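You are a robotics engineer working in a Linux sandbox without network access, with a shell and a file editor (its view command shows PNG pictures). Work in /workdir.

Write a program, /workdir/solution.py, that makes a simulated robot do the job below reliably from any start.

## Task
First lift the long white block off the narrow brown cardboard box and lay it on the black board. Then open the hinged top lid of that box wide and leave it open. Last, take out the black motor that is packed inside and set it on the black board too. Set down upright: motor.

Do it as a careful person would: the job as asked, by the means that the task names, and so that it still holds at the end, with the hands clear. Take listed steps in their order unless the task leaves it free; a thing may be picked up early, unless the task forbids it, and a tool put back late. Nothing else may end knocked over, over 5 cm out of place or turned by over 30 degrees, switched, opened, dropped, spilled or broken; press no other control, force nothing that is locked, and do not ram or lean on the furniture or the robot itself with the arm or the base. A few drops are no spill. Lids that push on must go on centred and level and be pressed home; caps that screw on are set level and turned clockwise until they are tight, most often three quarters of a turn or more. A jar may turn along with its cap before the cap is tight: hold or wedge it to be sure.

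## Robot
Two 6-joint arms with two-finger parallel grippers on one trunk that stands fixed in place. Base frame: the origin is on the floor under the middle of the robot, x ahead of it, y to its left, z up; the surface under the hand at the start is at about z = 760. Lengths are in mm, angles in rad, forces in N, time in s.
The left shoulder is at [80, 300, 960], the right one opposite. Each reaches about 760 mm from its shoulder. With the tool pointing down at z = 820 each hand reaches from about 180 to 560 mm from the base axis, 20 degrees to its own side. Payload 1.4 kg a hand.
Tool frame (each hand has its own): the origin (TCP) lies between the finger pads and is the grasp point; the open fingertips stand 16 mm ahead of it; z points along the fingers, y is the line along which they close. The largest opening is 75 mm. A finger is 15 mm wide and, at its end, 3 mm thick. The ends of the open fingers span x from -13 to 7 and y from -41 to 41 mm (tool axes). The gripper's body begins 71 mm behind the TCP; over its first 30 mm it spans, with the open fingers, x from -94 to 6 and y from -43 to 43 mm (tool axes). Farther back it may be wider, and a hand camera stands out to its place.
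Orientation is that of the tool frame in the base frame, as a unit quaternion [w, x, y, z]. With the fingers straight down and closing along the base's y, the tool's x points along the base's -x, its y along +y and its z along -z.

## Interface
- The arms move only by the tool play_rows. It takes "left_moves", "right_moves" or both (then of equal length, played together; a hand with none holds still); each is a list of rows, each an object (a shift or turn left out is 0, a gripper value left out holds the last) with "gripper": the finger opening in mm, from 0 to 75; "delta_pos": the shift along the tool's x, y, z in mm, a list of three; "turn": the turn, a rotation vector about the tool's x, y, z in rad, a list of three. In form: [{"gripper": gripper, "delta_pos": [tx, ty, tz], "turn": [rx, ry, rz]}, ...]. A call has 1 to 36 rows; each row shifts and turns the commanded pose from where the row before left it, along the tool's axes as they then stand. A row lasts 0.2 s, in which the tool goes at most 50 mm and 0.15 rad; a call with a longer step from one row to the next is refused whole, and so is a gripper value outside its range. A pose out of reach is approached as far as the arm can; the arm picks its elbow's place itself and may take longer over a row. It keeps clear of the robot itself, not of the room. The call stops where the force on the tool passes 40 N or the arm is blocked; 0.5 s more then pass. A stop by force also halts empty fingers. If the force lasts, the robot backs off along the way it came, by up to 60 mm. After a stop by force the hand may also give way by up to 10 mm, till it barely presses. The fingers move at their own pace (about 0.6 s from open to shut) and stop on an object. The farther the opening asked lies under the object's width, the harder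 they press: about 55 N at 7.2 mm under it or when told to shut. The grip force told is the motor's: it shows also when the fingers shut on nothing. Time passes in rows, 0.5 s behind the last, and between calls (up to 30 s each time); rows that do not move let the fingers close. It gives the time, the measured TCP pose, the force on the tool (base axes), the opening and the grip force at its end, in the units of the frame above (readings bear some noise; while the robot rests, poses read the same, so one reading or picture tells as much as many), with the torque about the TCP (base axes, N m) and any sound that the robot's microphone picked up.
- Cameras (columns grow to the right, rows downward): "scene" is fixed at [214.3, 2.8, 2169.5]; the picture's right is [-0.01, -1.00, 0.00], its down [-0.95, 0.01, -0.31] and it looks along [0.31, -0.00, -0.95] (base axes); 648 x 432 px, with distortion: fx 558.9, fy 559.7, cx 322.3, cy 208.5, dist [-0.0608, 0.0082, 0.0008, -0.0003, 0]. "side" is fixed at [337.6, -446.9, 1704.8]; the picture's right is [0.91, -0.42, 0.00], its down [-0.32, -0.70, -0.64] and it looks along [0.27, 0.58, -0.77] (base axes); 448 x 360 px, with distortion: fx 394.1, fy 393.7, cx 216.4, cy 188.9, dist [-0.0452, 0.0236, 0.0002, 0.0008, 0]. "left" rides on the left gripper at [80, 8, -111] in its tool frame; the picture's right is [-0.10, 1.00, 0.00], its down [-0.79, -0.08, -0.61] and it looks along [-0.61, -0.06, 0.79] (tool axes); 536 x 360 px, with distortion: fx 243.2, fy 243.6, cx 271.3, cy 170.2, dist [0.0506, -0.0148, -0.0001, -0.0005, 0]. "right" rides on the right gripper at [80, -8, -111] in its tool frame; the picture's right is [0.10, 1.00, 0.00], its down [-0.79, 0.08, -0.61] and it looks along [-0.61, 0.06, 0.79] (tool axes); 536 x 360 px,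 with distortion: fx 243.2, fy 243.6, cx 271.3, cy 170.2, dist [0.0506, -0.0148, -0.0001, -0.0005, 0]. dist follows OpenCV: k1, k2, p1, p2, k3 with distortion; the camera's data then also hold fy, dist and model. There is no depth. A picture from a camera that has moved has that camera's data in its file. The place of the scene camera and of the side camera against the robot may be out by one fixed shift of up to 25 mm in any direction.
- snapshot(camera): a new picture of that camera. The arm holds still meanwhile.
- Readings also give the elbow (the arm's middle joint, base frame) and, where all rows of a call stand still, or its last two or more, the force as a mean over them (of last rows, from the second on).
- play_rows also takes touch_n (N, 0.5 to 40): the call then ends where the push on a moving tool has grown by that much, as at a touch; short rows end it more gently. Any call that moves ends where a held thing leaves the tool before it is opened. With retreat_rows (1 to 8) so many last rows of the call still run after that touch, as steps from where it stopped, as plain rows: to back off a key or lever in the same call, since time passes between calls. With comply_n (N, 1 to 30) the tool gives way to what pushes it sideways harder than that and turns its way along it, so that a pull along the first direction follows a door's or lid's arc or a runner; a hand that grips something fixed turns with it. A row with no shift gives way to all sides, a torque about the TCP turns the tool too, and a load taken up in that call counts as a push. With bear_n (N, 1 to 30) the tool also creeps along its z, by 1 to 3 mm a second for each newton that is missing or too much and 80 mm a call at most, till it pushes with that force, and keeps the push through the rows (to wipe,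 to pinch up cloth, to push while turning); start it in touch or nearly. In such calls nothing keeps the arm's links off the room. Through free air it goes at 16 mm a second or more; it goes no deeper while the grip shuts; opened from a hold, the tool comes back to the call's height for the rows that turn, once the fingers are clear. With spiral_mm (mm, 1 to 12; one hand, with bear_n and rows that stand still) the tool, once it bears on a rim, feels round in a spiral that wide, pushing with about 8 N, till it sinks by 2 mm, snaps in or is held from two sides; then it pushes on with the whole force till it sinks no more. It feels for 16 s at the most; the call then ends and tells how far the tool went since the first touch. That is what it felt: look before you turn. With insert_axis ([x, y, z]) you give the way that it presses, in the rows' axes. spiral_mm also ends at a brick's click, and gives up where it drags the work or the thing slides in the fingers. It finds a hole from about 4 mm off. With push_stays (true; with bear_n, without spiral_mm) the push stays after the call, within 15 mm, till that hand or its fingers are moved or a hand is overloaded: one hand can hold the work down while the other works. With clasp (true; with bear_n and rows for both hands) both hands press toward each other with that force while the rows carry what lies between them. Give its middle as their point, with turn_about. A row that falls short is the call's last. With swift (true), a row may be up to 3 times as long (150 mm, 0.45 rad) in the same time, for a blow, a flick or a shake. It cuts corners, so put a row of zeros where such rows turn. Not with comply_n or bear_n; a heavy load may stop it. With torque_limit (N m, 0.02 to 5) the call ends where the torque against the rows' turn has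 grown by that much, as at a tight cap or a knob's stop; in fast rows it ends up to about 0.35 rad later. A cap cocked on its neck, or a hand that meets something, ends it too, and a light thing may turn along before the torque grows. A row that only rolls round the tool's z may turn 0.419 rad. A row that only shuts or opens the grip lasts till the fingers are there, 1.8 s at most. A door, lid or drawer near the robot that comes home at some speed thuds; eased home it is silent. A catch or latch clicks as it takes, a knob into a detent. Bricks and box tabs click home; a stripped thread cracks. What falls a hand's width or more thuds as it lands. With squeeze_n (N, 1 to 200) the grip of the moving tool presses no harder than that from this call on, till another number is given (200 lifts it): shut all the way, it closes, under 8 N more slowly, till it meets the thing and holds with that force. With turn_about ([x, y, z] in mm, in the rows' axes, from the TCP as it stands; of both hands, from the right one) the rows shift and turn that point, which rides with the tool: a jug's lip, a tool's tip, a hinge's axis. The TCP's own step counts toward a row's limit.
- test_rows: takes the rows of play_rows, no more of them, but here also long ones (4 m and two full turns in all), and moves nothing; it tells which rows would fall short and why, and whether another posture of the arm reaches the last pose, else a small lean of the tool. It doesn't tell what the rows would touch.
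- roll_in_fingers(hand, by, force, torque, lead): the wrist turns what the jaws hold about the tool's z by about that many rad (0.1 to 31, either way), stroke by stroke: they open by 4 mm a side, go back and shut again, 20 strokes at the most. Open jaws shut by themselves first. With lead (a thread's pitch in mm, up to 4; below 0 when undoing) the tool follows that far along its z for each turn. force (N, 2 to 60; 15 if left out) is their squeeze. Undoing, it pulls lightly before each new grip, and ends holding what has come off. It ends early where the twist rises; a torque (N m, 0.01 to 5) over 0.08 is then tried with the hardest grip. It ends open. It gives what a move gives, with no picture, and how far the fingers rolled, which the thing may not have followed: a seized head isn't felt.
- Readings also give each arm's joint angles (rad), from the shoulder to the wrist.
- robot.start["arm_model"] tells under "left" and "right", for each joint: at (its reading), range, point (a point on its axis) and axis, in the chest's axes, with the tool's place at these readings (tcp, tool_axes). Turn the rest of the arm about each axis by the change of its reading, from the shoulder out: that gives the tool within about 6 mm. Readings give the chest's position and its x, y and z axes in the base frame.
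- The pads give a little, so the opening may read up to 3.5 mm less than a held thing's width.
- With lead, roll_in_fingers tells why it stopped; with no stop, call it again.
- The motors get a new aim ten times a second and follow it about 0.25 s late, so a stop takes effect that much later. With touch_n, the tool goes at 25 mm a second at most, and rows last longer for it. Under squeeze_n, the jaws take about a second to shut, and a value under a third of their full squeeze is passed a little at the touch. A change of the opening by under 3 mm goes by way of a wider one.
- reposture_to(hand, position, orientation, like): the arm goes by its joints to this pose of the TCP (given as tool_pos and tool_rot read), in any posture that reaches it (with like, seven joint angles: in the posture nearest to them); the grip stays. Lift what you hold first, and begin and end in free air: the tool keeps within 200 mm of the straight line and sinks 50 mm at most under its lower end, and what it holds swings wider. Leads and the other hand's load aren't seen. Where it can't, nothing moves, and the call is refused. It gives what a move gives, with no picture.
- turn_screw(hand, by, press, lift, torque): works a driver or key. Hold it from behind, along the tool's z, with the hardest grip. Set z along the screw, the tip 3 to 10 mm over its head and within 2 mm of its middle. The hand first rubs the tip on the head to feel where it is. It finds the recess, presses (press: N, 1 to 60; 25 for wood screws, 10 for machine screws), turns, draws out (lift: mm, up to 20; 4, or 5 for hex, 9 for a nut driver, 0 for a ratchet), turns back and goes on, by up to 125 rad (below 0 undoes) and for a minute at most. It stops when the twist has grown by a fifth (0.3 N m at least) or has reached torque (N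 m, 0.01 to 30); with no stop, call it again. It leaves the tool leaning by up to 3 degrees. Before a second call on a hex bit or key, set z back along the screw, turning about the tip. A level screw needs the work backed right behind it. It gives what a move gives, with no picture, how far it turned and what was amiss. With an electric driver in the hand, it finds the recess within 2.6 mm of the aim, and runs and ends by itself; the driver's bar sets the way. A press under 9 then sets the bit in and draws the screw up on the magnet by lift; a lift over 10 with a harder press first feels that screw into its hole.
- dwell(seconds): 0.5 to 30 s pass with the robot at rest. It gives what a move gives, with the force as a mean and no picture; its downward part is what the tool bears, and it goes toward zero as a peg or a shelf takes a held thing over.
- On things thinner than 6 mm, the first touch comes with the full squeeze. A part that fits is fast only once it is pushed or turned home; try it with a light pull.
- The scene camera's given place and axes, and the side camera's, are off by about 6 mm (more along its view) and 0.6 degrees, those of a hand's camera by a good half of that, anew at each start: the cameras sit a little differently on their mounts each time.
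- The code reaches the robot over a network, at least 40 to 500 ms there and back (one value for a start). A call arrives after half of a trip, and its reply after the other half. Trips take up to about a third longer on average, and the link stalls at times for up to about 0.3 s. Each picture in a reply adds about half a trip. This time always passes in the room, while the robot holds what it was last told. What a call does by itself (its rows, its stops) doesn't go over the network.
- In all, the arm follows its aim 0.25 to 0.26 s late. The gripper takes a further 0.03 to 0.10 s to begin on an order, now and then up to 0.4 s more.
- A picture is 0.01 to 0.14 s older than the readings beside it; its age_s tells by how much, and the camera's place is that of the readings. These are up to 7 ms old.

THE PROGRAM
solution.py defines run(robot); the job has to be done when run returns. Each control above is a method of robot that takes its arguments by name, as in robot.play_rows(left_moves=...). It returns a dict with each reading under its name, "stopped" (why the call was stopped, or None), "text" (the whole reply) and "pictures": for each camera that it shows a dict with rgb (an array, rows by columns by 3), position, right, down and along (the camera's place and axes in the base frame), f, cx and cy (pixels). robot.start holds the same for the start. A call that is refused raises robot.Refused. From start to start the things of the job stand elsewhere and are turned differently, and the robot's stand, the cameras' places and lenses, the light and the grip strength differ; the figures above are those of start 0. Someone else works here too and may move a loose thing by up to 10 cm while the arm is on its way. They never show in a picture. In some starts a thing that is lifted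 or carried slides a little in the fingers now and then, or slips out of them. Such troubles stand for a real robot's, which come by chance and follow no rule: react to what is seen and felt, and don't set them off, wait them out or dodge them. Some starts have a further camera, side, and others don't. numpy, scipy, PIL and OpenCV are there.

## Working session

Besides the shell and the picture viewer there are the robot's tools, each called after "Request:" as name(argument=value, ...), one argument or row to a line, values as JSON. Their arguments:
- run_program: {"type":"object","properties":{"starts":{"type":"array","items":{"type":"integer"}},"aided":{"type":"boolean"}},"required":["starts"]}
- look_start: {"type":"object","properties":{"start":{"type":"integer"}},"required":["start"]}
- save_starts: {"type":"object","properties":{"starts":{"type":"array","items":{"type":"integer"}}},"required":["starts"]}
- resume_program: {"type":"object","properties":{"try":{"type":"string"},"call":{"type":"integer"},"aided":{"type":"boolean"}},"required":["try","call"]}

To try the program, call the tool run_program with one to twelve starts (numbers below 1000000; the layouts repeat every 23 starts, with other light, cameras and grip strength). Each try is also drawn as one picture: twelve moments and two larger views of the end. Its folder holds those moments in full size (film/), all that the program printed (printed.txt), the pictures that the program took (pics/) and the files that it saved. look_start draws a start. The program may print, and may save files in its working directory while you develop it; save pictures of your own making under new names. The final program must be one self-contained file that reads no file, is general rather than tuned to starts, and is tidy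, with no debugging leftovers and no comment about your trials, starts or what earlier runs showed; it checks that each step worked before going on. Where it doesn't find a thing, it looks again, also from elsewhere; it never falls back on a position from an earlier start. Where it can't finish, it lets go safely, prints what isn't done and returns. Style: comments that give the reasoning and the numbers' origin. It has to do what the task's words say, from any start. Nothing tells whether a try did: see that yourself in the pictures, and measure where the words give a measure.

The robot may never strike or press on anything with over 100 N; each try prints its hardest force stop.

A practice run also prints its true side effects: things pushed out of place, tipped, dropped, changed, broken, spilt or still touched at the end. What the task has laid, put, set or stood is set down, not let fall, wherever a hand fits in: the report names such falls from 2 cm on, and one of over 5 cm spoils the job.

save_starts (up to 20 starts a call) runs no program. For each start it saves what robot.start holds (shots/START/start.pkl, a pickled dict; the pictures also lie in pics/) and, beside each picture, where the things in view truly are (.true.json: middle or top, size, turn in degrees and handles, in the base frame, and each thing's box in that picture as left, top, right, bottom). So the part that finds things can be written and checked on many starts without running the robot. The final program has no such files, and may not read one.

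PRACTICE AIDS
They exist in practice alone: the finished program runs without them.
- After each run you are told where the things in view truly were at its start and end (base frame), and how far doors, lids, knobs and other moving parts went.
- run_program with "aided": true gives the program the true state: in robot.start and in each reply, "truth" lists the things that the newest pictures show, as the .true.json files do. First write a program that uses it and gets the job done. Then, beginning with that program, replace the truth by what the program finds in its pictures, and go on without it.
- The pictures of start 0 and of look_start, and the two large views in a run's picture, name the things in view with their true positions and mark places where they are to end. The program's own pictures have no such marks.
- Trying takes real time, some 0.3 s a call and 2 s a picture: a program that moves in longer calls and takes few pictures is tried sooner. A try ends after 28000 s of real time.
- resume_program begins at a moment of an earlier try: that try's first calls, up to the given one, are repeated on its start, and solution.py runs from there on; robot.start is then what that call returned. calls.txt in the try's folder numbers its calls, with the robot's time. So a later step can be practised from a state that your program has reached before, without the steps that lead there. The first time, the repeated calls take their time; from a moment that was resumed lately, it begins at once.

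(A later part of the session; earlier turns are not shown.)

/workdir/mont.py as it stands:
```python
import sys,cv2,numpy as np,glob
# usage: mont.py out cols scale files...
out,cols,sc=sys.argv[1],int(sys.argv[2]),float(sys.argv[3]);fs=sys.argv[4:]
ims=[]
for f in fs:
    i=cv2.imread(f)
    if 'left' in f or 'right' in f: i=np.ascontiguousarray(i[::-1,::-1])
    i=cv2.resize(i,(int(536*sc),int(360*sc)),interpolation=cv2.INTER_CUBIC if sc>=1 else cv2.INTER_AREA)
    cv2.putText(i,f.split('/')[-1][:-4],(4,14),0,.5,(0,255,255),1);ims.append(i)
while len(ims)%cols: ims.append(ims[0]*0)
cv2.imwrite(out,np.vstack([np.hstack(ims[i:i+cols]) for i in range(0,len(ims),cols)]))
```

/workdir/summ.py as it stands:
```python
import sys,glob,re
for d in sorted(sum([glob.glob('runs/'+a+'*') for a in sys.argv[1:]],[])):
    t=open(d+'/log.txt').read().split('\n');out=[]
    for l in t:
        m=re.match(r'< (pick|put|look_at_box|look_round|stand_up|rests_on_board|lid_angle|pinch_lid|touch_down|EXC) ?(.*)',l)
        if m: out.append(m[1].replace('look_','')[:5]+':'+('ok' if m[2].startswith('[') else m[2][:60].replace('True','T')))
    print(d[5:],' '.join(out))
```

Request:
run_program(
  starts=[40,42,43,50,22,45],
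  aided=true,
)

```text
start 40: the program ran to its end; ended at 105 s after 99 calls; force stops 0; side effects: none; picture: runs/020_start40/film.png
truly, at the start (base frame, mm): white block middle [623.0, 152.0, 883.0]; black board middle [584.0, -76.0, 768.0], turned -92.0 degrees; cardboard box lid middle [588.0, 160.0, 874.0], turned to -0.0 degrees (shut 0.0, open 150.0); yellow sticky flag middle [524.0, -318.0, 760.0], turned 138.0 degrees; flat usb plug middle [466.0, 456.0, 764.0], turned -5.0 degrees; small screwdriver middle [563.0, -394.0, 767.0], turned -53.0 degrees; usb lead middle [616.0, 304.0, 764.0]; cardboard box middle [591.0, 160.0, 816.0], turned 90.0 degrees; eraser middle [450.0, -520.0, 766.0], turned -110.0 degrees; data plug middle [562.0, 456.0, 764.0], turned 30.0 degrees; driver bit middle [629.0, -398.0, 763.0], turned -88.0 degrees; sticky note pad middle [610.0, -439.0, 769.0], turned -70.0 degrees; yellow sticky flag middle [485.0, -52.0, 777.0], turned 85.0 degrees; yellow sticky flag middle [549.0, -69.0, 779.0], turned 178.0 degrees; yellow pencil middle [664.0, -426.0, 764.0], turned -92.0 degrees; data lead middle [717.0, 243.0, 766.0]
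truly, at the end (base frame, mm): white block middle [616.0, 33.0, 785.0]; black board middle [584.0, -76.0, 768.0], turned -92.0 degrees; cardboard box lid middle [758.0, 160.0, 948.0], turned to 133.4 degrees (shut 0.0, open 150.0); long stepper motor middle [590.0, 160.0, 796.0], turned 90.0 degrees; cardboard box middle [590.0, 160.0, 816.0], turned 90.0 degrees; eraser middle [450.0, -520.0, 766.0], turned -110.0 degrees; marker pen middle [460.0, -650.0, 769.0], turned -78.0 degrees; yellow sticky flag middle [485.0, -52.0, 777.0], turned 85.0 degrees; usb lead middle [616.0, 304.0, 764.0]; yellow sticky flag middle [549.0, -69.0, 779.0], turned 178.0 degrees; yellow sticky flag middle [524.0, -318.0, 760.0], turned 138.0 degrees; small screwdriver middle [563.0, -394.0, 767.0], turned -53.0 degrees; sticky note pad middle [610.0, -439.0, 769.0], turned -70.0 degrees; data lead middle [717.0, 243.0, 766.0]; driver bit middle [629.0, -398.0, 763.0], turned -88.0 degrees; flat usb plug middle [466.0, 456.0, 764.0], turned -5.0 degrees
truly, parts that move: cardboard box lid turns from 0 (shut) to 150 (open) degrees: -0 at the start, -0 to 133.4 on the way, 133.4 at the end; jog button slides from 0 (shut) to 3 (open) mm: -0 at the start, -0 to -0 on the way, -0 at the end; red stop knob slides from 0 (shut) to 7 (open) mm: 0 at the start, 0 to 0 on the way, 0 at the end; self test button slides from 0 (shut) to 2 (open) mm: -0 at the start, -0 to -0 on the way, -0 at the end; control box power switch turns from -9 (shut) to 9 (open) degrees: 9 at the start, 9 to 9 on the way, 9 at the end; home button slides from 0 (shut) to 2 (open) mm: -0 at the start, -0 to -0 on the way, -0 at the end; clear button slides from 0 (shut) to 2 (open) mm: -0 at the start, -0 to -0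 on the way, -0 at the end
Not done: the motor upright on the board (the motor lies where the hand cannot take it).
The hand could not be taken away (a place is out of reach).

start 42: the program ran to its end; ended at 163 s after 142 calls; force stops 0; side effects: none; picture: runs/020_start42/film.png
truly, at the start (base frame, mm): white block middle [604.0, 214.0, 883.0]; black board middle [584.0, -26.0, 768.0], turned -92.0 degrees; cardboard box lid middle [588.0, 210.0, 874.0], turned to -0.0 degrees (shut 0.0, open 150.0); yellow sticky flag middle [524.0, -268.0, 760.0], turned 138.0 degrees; eraser middle [450.0, -470.0, 766.0], turned -110.0 degrees; small screwdriver middle [563.0, -344.0, 767.0], turned -53.0 degrees; cardboard box middle [591.0, 210.0, 816.0], turned 90.0 degrees; flat usb plug middle [466.0, 506.0, 764.0], turned -5.0 degrees; usb lead middle [616.0, 354.0, 764.0]; sticky note pad middle [610.0, -389.0, 769.0], turned -70.0 degrees; driver bit middle [629.0, -348.0, 763.0], turned -88.0 degrees; data plug middle [562.0, 506.0, 764.0], turned 30.0 degrees; yellow pencil middle [664.0, -376.0, 764.0], turned -92.0 degrees; yellow sticky flag middle [485.0, -2.0, 777.0], turned 85.0 degrees; marker pen middle [460.0, -600.0, 769.0], turned -78.0 degrees; yellow sticky flag middle [549.0, -19.0, 779.0], turned 178.0 degrees
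truly, at the end (base frame, mm): white block middle [590.0, 85.0, 785.0]; black board middle [584.0, -26.0, 768.0], turned -92.0 degrees; cardboard box lid middle [777.0, 208.0, 925.0], turned to 150.0 degrees (shut 0.0, open 150.0); long stepper motor middle [493.0, 103.0, 810.0], turned 85.0 degrees; eraser middle [450.0, -470.0, 766.0], turned -110.0 degrees; marker pen middle [460.0, -600.0, 769.0], turned -78.0 degrees; cardboard box middle [591.0, 211.0, 816.0], turned 89.0 degrees; flat usb plug middle [466.0, 506.0, 764.0], turned -5.0 degrees; usb lead middle [616.0, 354.0, 764.0]; data plug middle [562.0, 506.0, 764.0], turned 30.0 degrees; sponge middle [470.0, -770.0, 776.0]; yellow sticky flag middle [485.0, -2.0, 777.0], turned 85.0 degrees; sticky note pad middle [610.0, -389.0, 769.0], turned -70.0 degrees; small screwdriver middle [563.0, -344.0, 767.0], turned -53.0 degrees; yellow sticky flag middle [524.0, -268.0, 760.0], turned 138.0 degrees; aa battery middle [650.0, -598.0, 767.0], turned 0.0 degrees
truly, parts that move: cardboard box lid turns from 0 (shut) to 150 (open) degrees: -0 at the start, -0 to 150 on the way, 150 at the end; jog button slides from 0 (shut) to 3 (open) mm: -0 at the start, -0 to -0 on the way, -0 at the end; red stop knob slides from 0 (shut) to 7 (open) mm: 0 at the start, 0 to 0 on the way, 0 at the end; self test button slides from 0 (shut) to 2 (open) mm: -0 at the start, -0 to -0 on the way, -0 at the end; clear button slides from 0 (shut) to 2 (open) mm: -0 at the start, -0 to -0 on the way, -0 at the end; control box power switch turns from -9 (shut) to 9 (open) degrees: 9 at the start, 9 to 9 on the way, 9 at the end; home button slides from 0 (shut) to 2 (open) mm: -0 at the start, -0 to -0 on the way, -0 at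 the end

start 43: the program ran to its end; ended at 183 s after 155 calls; force stops 0; side effects: none; picture: runs/020_start43/film.png
truly, at the start (base frame, mm): white block middle [613.0, 160.0, 883.0]; black board middle [547.0, -113.0, 768.0], turned 179.0 degrees; cardboard box lid middle [588.0, 160.0, 874.0], turned to -0.0 degrees (shut 0.0, open 150.0); yellow sticky flag middle [524.0, -318.0, 760.0], turned 138.0 degrees; flat usb plug middle [466.0, 456.0, 764.0], turned -5.0 degrees; small screwdriver middle [563.0, -394.0, 767.0], turned -53.0 degrees; usb lead middle [616.0, 304.0, 764.0]; cardboard box middle [591.0, 160.0, 816.0], turned 90.0 degrees; eraser middle [450.0, -520.0, 766.0], turned -110.0 degrees; data plug middle [562.0, 456.0, 764.0], turned 30.0 degrees; driver bit middle [629.0, -398.0, 763.0], turned -88.0 degrees; sticky note pad middle [610.0, -439.0, 769.0], turned -70.0 degrees; yellow sticky flag middle [554.0, -78.0, 779.0], turned 90.0 degrees; yellow pencil middle [664.0, -426.0, 764.0], turned -92.0 degrees; data lead middle [717.0, 243.0, 766.0]; yellow sticky flag middle [569.0, -14.0, 777.0], turned -3.0 degrees
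truly, at the end (base frame, mm): white block middle [465.0, -22.0, 785.0]; black board middle [547.0, -113.0, 768.0], turned 179.0 degrees; cardboard box lid middle [771.0, 158.0, 934.0], turned to 144.1 degrees (shut 0.0, open 150.0); long stepper motor middle [424.0, -90.0, 810.0], turned 89.0 degrees; eraser middle [450.0, -520.0, 766.0], turned -110.0 degrees; flat usb plug middle [466.0, 456.0, 764.0], turned -5.0 degrees; marker pen middle [460.0, -650.0, 769.0], turned -78.0 degrees; cardboard box middle [591.0, 161.0, 816.0], turned 89.0 degrees; data plug middle [562.0, 456.0, 764.0], turned 30.0 degrees; usb lead middle [616.0, 304.0, 764.0]; yellow sticky flag middle [524.0, -318.0, 760.0], turned 138.0 degrees; small screwdriver middle [563.0, -394.0, 767.0], turned -53.0 degrees; sticky note pad middle [610.0, -439.0, 769.0], turned -70.0 degrees; driver bit middle [629.0, -398.0, 763.0], turned -88.0 degrees; yellow jar lid middle [711.0, -494.0, 844.0], turned -90.0 degrees; sponge middle [470.0, -820.0, 776.0]
truly, parts that move: cardboard box lid turns from 0 (shut) to 150 (open) degrees: -0 at the start, -0 to 144.1 on the way, 144.1 at the end; jog button slides from 0 (shut) to 3 (open) mm: -0 at the start, -0 to -0 on the way, -0 at the end; red stop knob slides from 0 (shut) to 7 (open) mm: 0 at the start, 0 to 0 on the way, 0 at the end; self test button slides from 0 (shut) to 2 (open) mm: -0 at the start, -0 to -0 on the way, -0 at the end; home button slides from 0 (shut) to 2 (open) mm: -0 at the start, -0 to -0 on the way, -0 at the end; control box power switch turns from -9 (shut) to 9 (open) degrees: 9 at the start, 9 to 9 on the way, 9 at the end; clear button slides from 0 (shut) to 2 (open) mm: -0 at the start, -0 to -0 on the way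, -0 at the end

start 50: the program ran to its end; ended at 133 s after 120 calls; force stops 0; side effects: none; picture: runs/020_start50/film.png
truly, at the start (base frame, mm): white block middle [586.0, 191.0, 883.0]; black board middle [503.0, -85.0, 769.0], turned -17.0 degrees; cardboard box lid middle [588.0, 210.0, 874.0], turned to -0.0 degrees (shut 0.0, open 150.0); yellow sticky flag middle [453.0, -174.0, 777.0], turned 160.0 degrees; yellow sticky flag middle [524.0, -268.0, 760.0], turned 138.0 degrees; eraser middle [450.0, -470.0, 766.0], turned -110.0 degrees; small screwdriver middle [563.0, -344.0, 767.0], turned -53.0 degrees; yellow sticky flag middle [487.0, -115.0, 779.0], turned -107.0 degrees; cardboard box middle [591.0, 210.0, 816.0], turned 90.0 degrees; flat usb plug middle [466.0, 506.0, 764.0], turned -5.0 degrees; usb lead middle [616.0, 354.0, 764.0]; sticky note pad middle [610.0, -389.0, 769.0], turned -70.0 degrees; driver bit middle [629.0, -348.0, 763.0], turned -88.0 degrees; data plug middle [562.0, 506.0, 764.0], turned 30.0 degrees; yellow pencil middle [664.0, -376.0, 764.0], turned -92.0 degrees; marker pen middle [460.0, -600.0, 769.0], turned -78.0 degrees
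truly, at the end (base frame, mm): white block middle [514.0, -20.0, 785.0]; black board middle [503.0, -85.0, 769.0], turned -17.0 degrees; cardboard box lid middle [596.0, 212.0, 926.0], turned to 31.1 degrees (shut 0.0, open 150.0); long stepper motor middle [582.0, 211.0, 796.0], turned 91.0 degrees; eraser middle [450.0, -470.0, 766.0], turned -110.0 degrees; marker pen middle [460.0, -600.0, 769.0], turned -78.0 degrees; cardboard box middle [585.0, 212.0, 816.0], turned 91.0 degrees; flat usb plug middle [466.0, 506.0, 764.0], turned -5.0 degrees; usb lead middle [616.0, 354.0, 764.0]; data plug middle [562.0, 506.0, 764.0], turned 30.0 degrees; sponge middle [470.0, -770.0, 776.0]; sticky note pad middle [610.0, -389.0, 769.0], turned -70.0 degrees; small screwdriver middle [563.0, -344.0, 767.0], turned -53.0 degrees; yellow sticky flag middle [524.0, -268.0, 760.0], turned 138.0 degrees; aa battery middle [650.0, -598.0, 767.0], turned 0.0 degrees; driver bit middle [629.0, -348.0, 763.0], turned -88.0 degrees
truly, parts that move: cardboard box lid turns from 0 (shut) to 150 (open) degrees: -0 at the start, -0 to 31.1 on the way, 31.1 at the end; jog button slides from 0 (shut) to 3 (open) mm: -0 at the start, -0 to -0 on the way, -0 at the end; red stop knob slides from 0 (shut) to 7 (open) mm: 0 at the start, 0 to 0 on the way, 0 at the end; self test button slides from 0 (shut) to 2 (open) mm: -0 at the start, -0 to -0 on the way, -0 at the end; home button slides from 0 (shut) to 2 (open) mm: -0 at the start, -0 to -0 on the way, -0 at the end; clear button slides from 0 (shut) to 2 (open) mm: -0 at the start, -0 to -0 on the way, -0 at the end; control box power switch turns from -9 (shut) to 9 (open) degrees: 9 at the start, 9 to 9 on the way, 9 at the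 end
Not done: the lid wide open, the motor upright on the board (the box was lost from sight).

start 22: the program ran to its end; ended at 180 s after 119 calls; force stops 0; side effects: none; picture: runs/020_start22/film.png
truly, at the start (base frame, mm): white block middle [622.0, 146.0, 883.0]; black board middle [507.0, -84.0, 768.0], turned -1.0 degrees; cardboard box lid middle [588.0, 160.0, 874.0], turned to -0.0 degrees (shut 0.0, open 150.0); yellow sticky flag middle [524.0, -318.0, 760.0], turned 138.0 degrees; yellow sticky flag middle [484.0, -183.0, 777.0], turned 176.0 degrees; flat usb plug middle [466.0, 456.0, 764.0], turned -5.0 degrees; yellow sticky flag middle [500.0, -119.0, 779.0], turned -91.0 degrees; small screwdriver middle [563.0, -394.0, 767.0], turned -53.0 degrees; usb lead middle [616.0, 304.0, 764.0]; cardboard box middle [591.0, 160.0, 816.0], turned 90.0 degrees; data plug middle [562.0, 456.0, 764.0], turned 30.0 degrees; eraser middle [450.0, -520.0, 766.0], turned -110.0 degrees; driver bit middle [629.0, -398.0, 763.0], turned -88.0 degrees; sticky note pad middle [610.0, -439.0, 769.0], turned -70.0 degrees; yellow pencil middle [664.0, -426.0, 764.0], turned -92.0 degrees; data lead middle [717.0, 243.0, 766.0]
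truly, at the end (base frame, mm): white block middle [576.0, 2.0, 785.0]; black board middle [507.0, -84.0, 768.0], turned -1.0 degrees; cardboard box lid middle [770.0, 159.0, 935.0], turned to 143.2 degrees (shut 0.0, open 150.0); long stepper motor middle [466.0, 2.0, 810.0], turned 89.0 degrees; eraser middle [450.0, -520.0, 766.0], turned -110.0 degrees; flat usb plug middle [466.0, 456.0, 764.0], turned -5.0 degrees; marker pen middle [460.0, -650.0, 769.0], turned -78.0 degrees; cardboard box middle [591.0, 161.0, 816.0], turned 90.0 degrees; data plug middle [562.0, 456.0, 764.0], turned 30.0 degrees; usb lead middle [616.0, 304.0, 764.0]; yellow sticky flag middle [524.0, -318.0, 760.0], turned 138.0 degrees; small screwdriver middle [563.0, -394.0, 767.0], turned -53.0 degrees; sticky note pad middle [610.0, -439.0, 769.0], turned -70.0 degrees; driver bit middle [629.0, -398.0, 763.0], turned -88.0 degrees; yellow jar lid middle [711.0, -494.0, 844.0], turned -90.0 degrees; yellow pencil middle [664.0, -426.0, 764.0], turned -92.0 degrees
truly, parts that move: cardboard box lid turns from 0 (shut) to 150 (open) degrees: -0 at the start, -0 to 143.2 on the way, 143.2 at the end; jog button slides from 0 (shut) to 3 (open) mm: -0 at the start, -0 to -0 on the way, -0 at the end; red stop knob slides from 0 (shut) to 7 (open) mm: 0 at the start, 0 to 0 on the way, 0 at the end; control box power switch turns from -9 (shut) to 9 (open) degrees: 9 at the start, 9 to 9 on the way, 9 at the end; self test button slides from 0 (shut) to 2 (open) mm: -0 at the start, -0 to -0 on the way, -0 at the end; home button slides from 0 (shut) to 2 (open) mm: -0 at the start, -0 to -0 on the way, -0 at the end; clear button slides from 0 (shut) to 2 (open) mm: -0 at the start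, -0 to -0 on the way, -0 at the end

start 45: the program ran to its end; ended at 175 s after 133 calls; force stops 0; side effects: none; picture: runs/020_start45/film.png
truly, at the start (base frame, mm): white block middle [622.0, 146.0, 883.0]; black board middle [507.0, -84.0, 768.0], turned -1.0 degrees; cardboard box lid middle [588.0, 160.0, 874.0], turned to -0.0 degrees (shut 0.0, open 150.0); yellow sticky flag middle [524.0, -318.0, 760.0], turned 138.0 degrees; yellow sticky flag middle [484.0, -183.0, 777.0], turned 176.0 degrees; flat usb plug middle [466.0, 456.0, 764.0], turned -5.0 degrees; yellow sticky flag middle [500.0, -119.0, 779.0], turned -91.0 degrees; small screwdriver middle [563.0, -394.0, 767.0], turned -53.0 degrees; usb lead middle [616.0, 304.0, 764.0]; cardboard box middle [591.0, 160.0, 816.0], turned 90.0 degrees; eraser middle [450.0, -520.0, 766.0], turned -110.0 degrees; data plug middle [562.0, 456.0, 764.0], turned 30.0 degrees; driver bit middle [629.0, -398.0, 763.0], turned -88.0 degrees; sticky note pad middle [610.0, -439.0, 769.0], turned -70.0 degrees; yellow pencil middle [664.0, -426.0, 764.0], turned -92.0 degrees; data lead middle [717.0, 243.0, 766.0]
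truly, at the end (base frame, mm): white block middle [570.0, 0.0, 785.0]; black board middle [507.0, -84.0, 768.0], turned -1.0 degrees; cardboard box lid middle [771.0, 160.0, 934.0], turned to 143.9 degrees (shut 0.0, open 150.0); long stepper motor middle [456.0, 4.0, 810.0], turned 90.0 degrees; eraser middle [450.0, -520.0, 766.0], turned -110.0 degrees; flat usb plug middle [466.0, 456.0, 764.0], turned -5.0 degrees; marker pen middle [460.0, -650.0, 769.0], turned -78.0 degrees; cardboard box middle [591.0, 160.0, 816.0], turned 90.0 degrees; data plug middle [562.0, 456.0, 764.0], turned 30.0 degrees; usb lead middle [616.0, 304.0, 764.0]; yellow sticky flag middle [524.0, -318.0, 760.0], turned 138.0 degrees; small screwdriver middle [563.0, -394.0, 767.0], turned -53.0 degrees; sticky note pad middle [610.0, -439.0, 769.0], turned -70.0 degrees; driver bit middle [629.0, -398.0, 763.0], turned -88.0 degrees; yellow jar lid middle [711.0, -494.0, 844.0], turned -90.0 degrees; yellow pencil middle [664.0, -426.0, 764.0], turned -92.0 degrees
truly, parts that move: cardboard box lid turns from 0 (shut) to 150 (open) degrees: -0 at the start, -0 to 143.9 on the way, 143.9 at the end; jog button slides from 0 (shut) to 3 (open) mm: -0 at the start, -0 to -0 on the way, -0 at the end; red stop knob slides from 0 (shut) to 7 (open) mm: 0 at the start, 0 to 0 on the way, 0 at the end; control box power switch turns from -9 (shut) to 9 (open) degrees: 9 at the start, 9 to 9 on the way, 9 at the end; self test button slides from 0 (shut) to 2 (open) mm: -0 at the start, -0 to -0 on the way, -0 at the end; home button slides from 0 (shut) to 2 (open) mm: -0 at the start, -0 to -0 on the way, -0 at the end; clear button slides from 0 (shut) to 2 (open) mm: -0 at the start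, -0 to -0 on the way, -0 at the end
```

```bash
cd /workdir && python3 summ.py 020; grep -h "plan_grip \[" runs/020*/log.txt; c(){ sed -E 's/block \[.* \| lid/lid/; s/aim None//' | cut -c1-150; }; tail -16 runs/020_start40/log.txt | c; echo; awk '/^> raise_lid/{c++} c==1' runs/020_start50/log.txt | grep -A22 PINCH | c
```

```text
020_start22 rests:False at_bo:ok pick:T touch:T put:T round:ok rests:T lid_a:0 pinch:T lid_a:28 lid_a:140 rests:False at_bo:ok pick:T touch:T put:T round:ok rests:T round:ok rests:T lid_a:140
020_start40 rests:False at_bo:ok pick:T touch:T put:T round:ok rests:T lid_a:0 pinch:T lid_a:28 lid_a:135 rests:False at_bo:ok EXC:plan_grip Unfinished('the motor lies where the hand cannot t EXC:pick Unfinished('the motor lies where the hand cannot take i EXC:transfer Unfinished('the motor lies where the hand cannot ta EXC:withdraw Unfinished('a place is out of reach')
020_start42 rests:False at_bo:ok pick:T touch:T put:T round:ok rests:T lid_a:0 pinch:T lid_a:28 lid_a:150 rests:False at_bo:ok pick:T touch:T put:T round:ok rests:T round:ok rests:T lid_a:150
020_start43 rests:False at_bo:ok pick:T touch:T put:T round:ok rests:T lid_a:0 pinch:T lid_a:0 pinch:T lid_a:0 pinch:T lid_a:28 lid_a:140 rests:False at_bo:ok pick:T touch:T put:T round:ok rests:T round:ok rests:T lid_a:140
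020_start45 rests:False at_bo:ok pick:T touch:T put:T round:ok rests:T lid_a:0 pinch:T lid_a:28 lid_a:140 rests:False at_bo:ok pick:T touch:T put:T round:ok rests:T round:ok rests:T lid_a:140
020_start50 rests:False at_bo:ok pick:T put:False rests:False at_bo:None round:ok pick:T touch:T put:T round:ok rests:T lid_a:0 pinch:T EXC:lid_angle Unfinished('the box was lost from sight') EXC:open_lid Unfinished('the box was lost from sight')
< plan_grip [-4.  0. -3.] head -17 lean 32 roll 0 44.0
< plan_grip [ 0.  -4.  50.5] head 1 lean 23 roll 0 14.0
< plan_grip [-4.  0. -3.] head 6 lean 38 roll 0 44.0
< plan_grip [-4.  0. -3.] head -24 lean 23 roll 0 44.0
< plan_grip [ 0.  -4.  50.5] head 0 lean 20 roll 0 14.0
< plan_grip [-4.  0. -3.] head 1 lean 29 roll 0 44.0
< plan_grip [-0.  -4.  50.5] head -0 lean 23 roll 0 14.0
< plan_grip [-4.  0. -3.] head -18 lean 32 roll 0 44.0
< plan_grip [ 0.  -4.  50.5] head 1 lean 23 roll 0 14.0
< plan_grip [-4.  0. -3.] head 4 lean 23 roll 0 44.0
< plan_grip [-4.  0. -3.] head 6 lean 26 roll 6 44.0
> rests_on_board motor
< rests_on_board False
> look_at_box motor
   t104 mv 1 tip [465.  162.  999.1] aim [464.2 163.7 994.8] lean 17 bend 31 F [0 0 2] op 74.9  
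  view 24 lid 133.4 | motor [590,160,796] 90 0 | box [590,160,816] 90 0
     fit ['OPEN_BOX']  [592.  167.2 759.5   0.5] [-0.2  0. ] 0.98 85
     fit ['MOTOR_TOP'] W [590.1 167.5 763.  -89.3] [ 0.  -0.1] 1.00 40
< look_at_box [590.1 167.5 763.  -89.3] (42, 42, 67)
> pick motor
> plan_grip motor
< EXC plan_grip Unfinished('the motor lies where the hand cannot take it')
< EXC pick Unfinished('the motor lies where the hand cannot take it')
< EXC transfer Unfinished('the motor lies where the hand cannot take it')
> withdraw
   t105 grip 1 tip [465.  162.1 999.1]  lean 17 bend 31 F [0 1 2] op 74.9  
< EXC withdraw Unfinished('a place is out of reach')

PINCH at [-76.8  -0.1  -2.1]
   t105 grip 1 tip [515.2 208.  880.9]  lean 23 bend 74 F [0 0 0] op 70.4  
< pinch_lid True
   t107 mv 5 tip [512.  209.6 909.6] aim [516.7 207.8 918.8] lean 21 bend 67 F [-3  0 -2] op 70.3  
  view 26 lid 9.4 | motor [582,211,796] 91 0 | box [585,212,816] 91 0
> gape
< gape 14
   t109 mv 8 tip [535.6 208.2 971.8] aim [533.5 207.7 965.1] lean 23 bend 46 F [-10   3  -5] op 70.3  
  view 27 lid 31.1 | motor [582,211,797] 91 0 | box [585,212,817] 91 0
> gape
< gape 28
   t110 grip 1 tip [535.8 208.5 972.2]  lean 23 bend 46 F [-4  0 -2] op 75.3  
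   t112 mv 4 tip [493.8 209.  994.3] aim [ 490.8  208.7 1002.2] lean 22 bend 55 F [ 6 -1  3] op 75.3  
< raise_lid 1
> lid_angle
   t113 mv 1 tip [ 476.2  208.3 1011. ] aim [ 476.8  207.9 1003. ] lean 17 bend 47 F [0 1 1] op 75.3  
  view 28 lid 31.1 | motor [582,211,796] 91 0 | box [585,212,816] 91 0
     fit ['OPEN_BOX']  [588.5 207.6 767.4   0.5] [0.1 0.2] 0.53 73
     fit ['OPEN_BOX'] W [714.4 170.5 770.3 -30.6] [-0.  -0.2] 0.56 85
   t115 mv 1 tip [ 476.7  207.6 1001.9] aim [ 476.8  207.9 1003. ] lean 16 bend 47 F [-10   3  -6] op 75.3  
  view 29 lid 31.1 | motor [582,211,796] 91 0 | box [585,212,816] 91 0
     fit ['OPEN_BOX']  [589.3 208.6 767.3   0.3] [-0.4  1.2] 0.57 79
     fit ['OPEN_BOX'] W [705.3 171.3 768.5 -29.5] [0.2 0. ] 0.52 85
```

```bash
cd /workdir && c(){ sed -E 's/block \[.* \| lid/lid/; s/aim None//' | cut -c1-150; }; grep -B5 -A3 "left the tool" runs/020_start50/log.txt | cut -c1-150; grep -m2 -A3 "^> look_round" runs/020_start50/log.txt | grep view | cut -c1-100;  grep -A7 PINCH runs/020_start43/log.txt | c | grep -v gape; python3 mont.py v/a.png 3 1 runs/020_start50/ov02[89]_left.jpg runs/020_start22/ov01[67]_left.jpg $(grep -B8 "lid_angle 28" runs/020_start42/log.txt | grep -o "view [0-9]*" | tail -1 | awk '{printf "runs/020_start42/ov%03d_left.jpg",$2}'); grep -h -B3 "^> gape" runs/0{18,19,20}*/log.txt | grep -A1 "lid [23][0-9]\.\|lid [23][0-9] " | grep OPEN | awk '{print $(NF-1)}' | tr '\n' ' '
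```

```text
< pick True
> put
> choose_spot
< choose_spot [508.1 -41.8 786.6   0.5]
   t43 mv 2 tip [584.  186.8 912.4] aim [582.1 186.9 903.8] lean 24 bend 37 F [-7  1 -3] op 21.9  
   t45 mv 13 tip [522.1  71.6 899.9] aim [465.9 -41.1 903.8] lean 22 bend 45 F [-3  1 -2] op 0.1 stopped in row 9 (left hand): the held thing left the
   t46 grip 1 tip [522.1  72.4 899.8] aim None lean 22 bend 45 F [-1  0  0] op 0.1  
< put False
   t47 grip 1 tip [522.2  72.2 898. ] aim None lean 22 bend 45 F [-8  4 -2] op 43.9  
  view 15 block [561,133,768] top 776 | board [503,-85] -17 | lid -0 | box [591,210,816] 90 0
  view 21 block [514,-20,785] top 793 | board [503,-85] -17 | lid -0 | box [591,210,816] 90 0
PINCH at [-79.1   0.9  -1.8]
   t61 grip 1 tip [511.8 158.2 877.3]  lean 22 bend 66 F [-1  0  0] op 70.3  
< pinch_lid True
   t62 mv 5 tip [511.6 158.2 889.2] aim [516.1 157.6 915. ] lean 22 bend 63 F [ 0 -1  1] op 61.5 stopped in row 4 (left hand): the held thing left the
   t64 grip 1 tip [511.2 157.6 889.5]  lean 22 bend 63 F [0 0 1] op 75.0  
   t66 mv 4 tip [468.6 157.6 913.8] aim [466.2 156.8 919.5] lean 22 bend 73 F [ 4 -1 -1] op 75.0  
< raise_lid 1
> lid_angle
--
PINCH at [-78.3   1.3  -3.2]
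   t78 grip 1 tip [512.4 159.2 877.4]  lean 22 bend 67 F [-3  0  1] op 70.1  
< pinch_lid True
   t79 mv 5 tip [513.9 159.3 888.9] aim [515.7 158.1 916.6] lean 22 bend 64 F [ 7 -5  2] op 60.2 stopped in row 4 (left hand): the held thing left the
   t80 grip 1 tip [512.9 158.9 887. ]  lean 22 bend 65 F [ 3 -1  1] op 75.1  
   t82 mv 4 tip [470.1 158.9 913.5] aim [467.9 158.2 917. ] lean 22 bend 74 F [ 9 -3  1] op 75.1  
< raise_lid 1
> lid_angle
--
PINCH at [-80.2   1.   -3.9]
   t94 grip 1 tip [510.  159.9 876.6]  lean 22 bend 67 F [-3  1  1] op 70.4  
< pinch_lid True
   t96 mv 6 tip [513.4 158.8 913. ] aim [515.1 159.1 916.4] lean 22 bend 58 F [-11   4  -3] op 70.5  
  view 23 lid 11.8 | motor [591,161,796] 89 0 | box [591,161,816] 89 0
   t99 mv 7 tip [531.8 160.1 962.3] aim [532.  159.3 962.7] lean 22 bend 37 F [-8  3 -4] op 70.3  
0.65 0.69 0.73 0.76 0.68 0.70 0.69 0.67 0.76 0.74 0.75 0.72 0.76 0.68 0.69 0.73 0.71 0.71 0.70 0.74 0.63 0.70 0.68 0.72 0.67 0.66 0.70 
```

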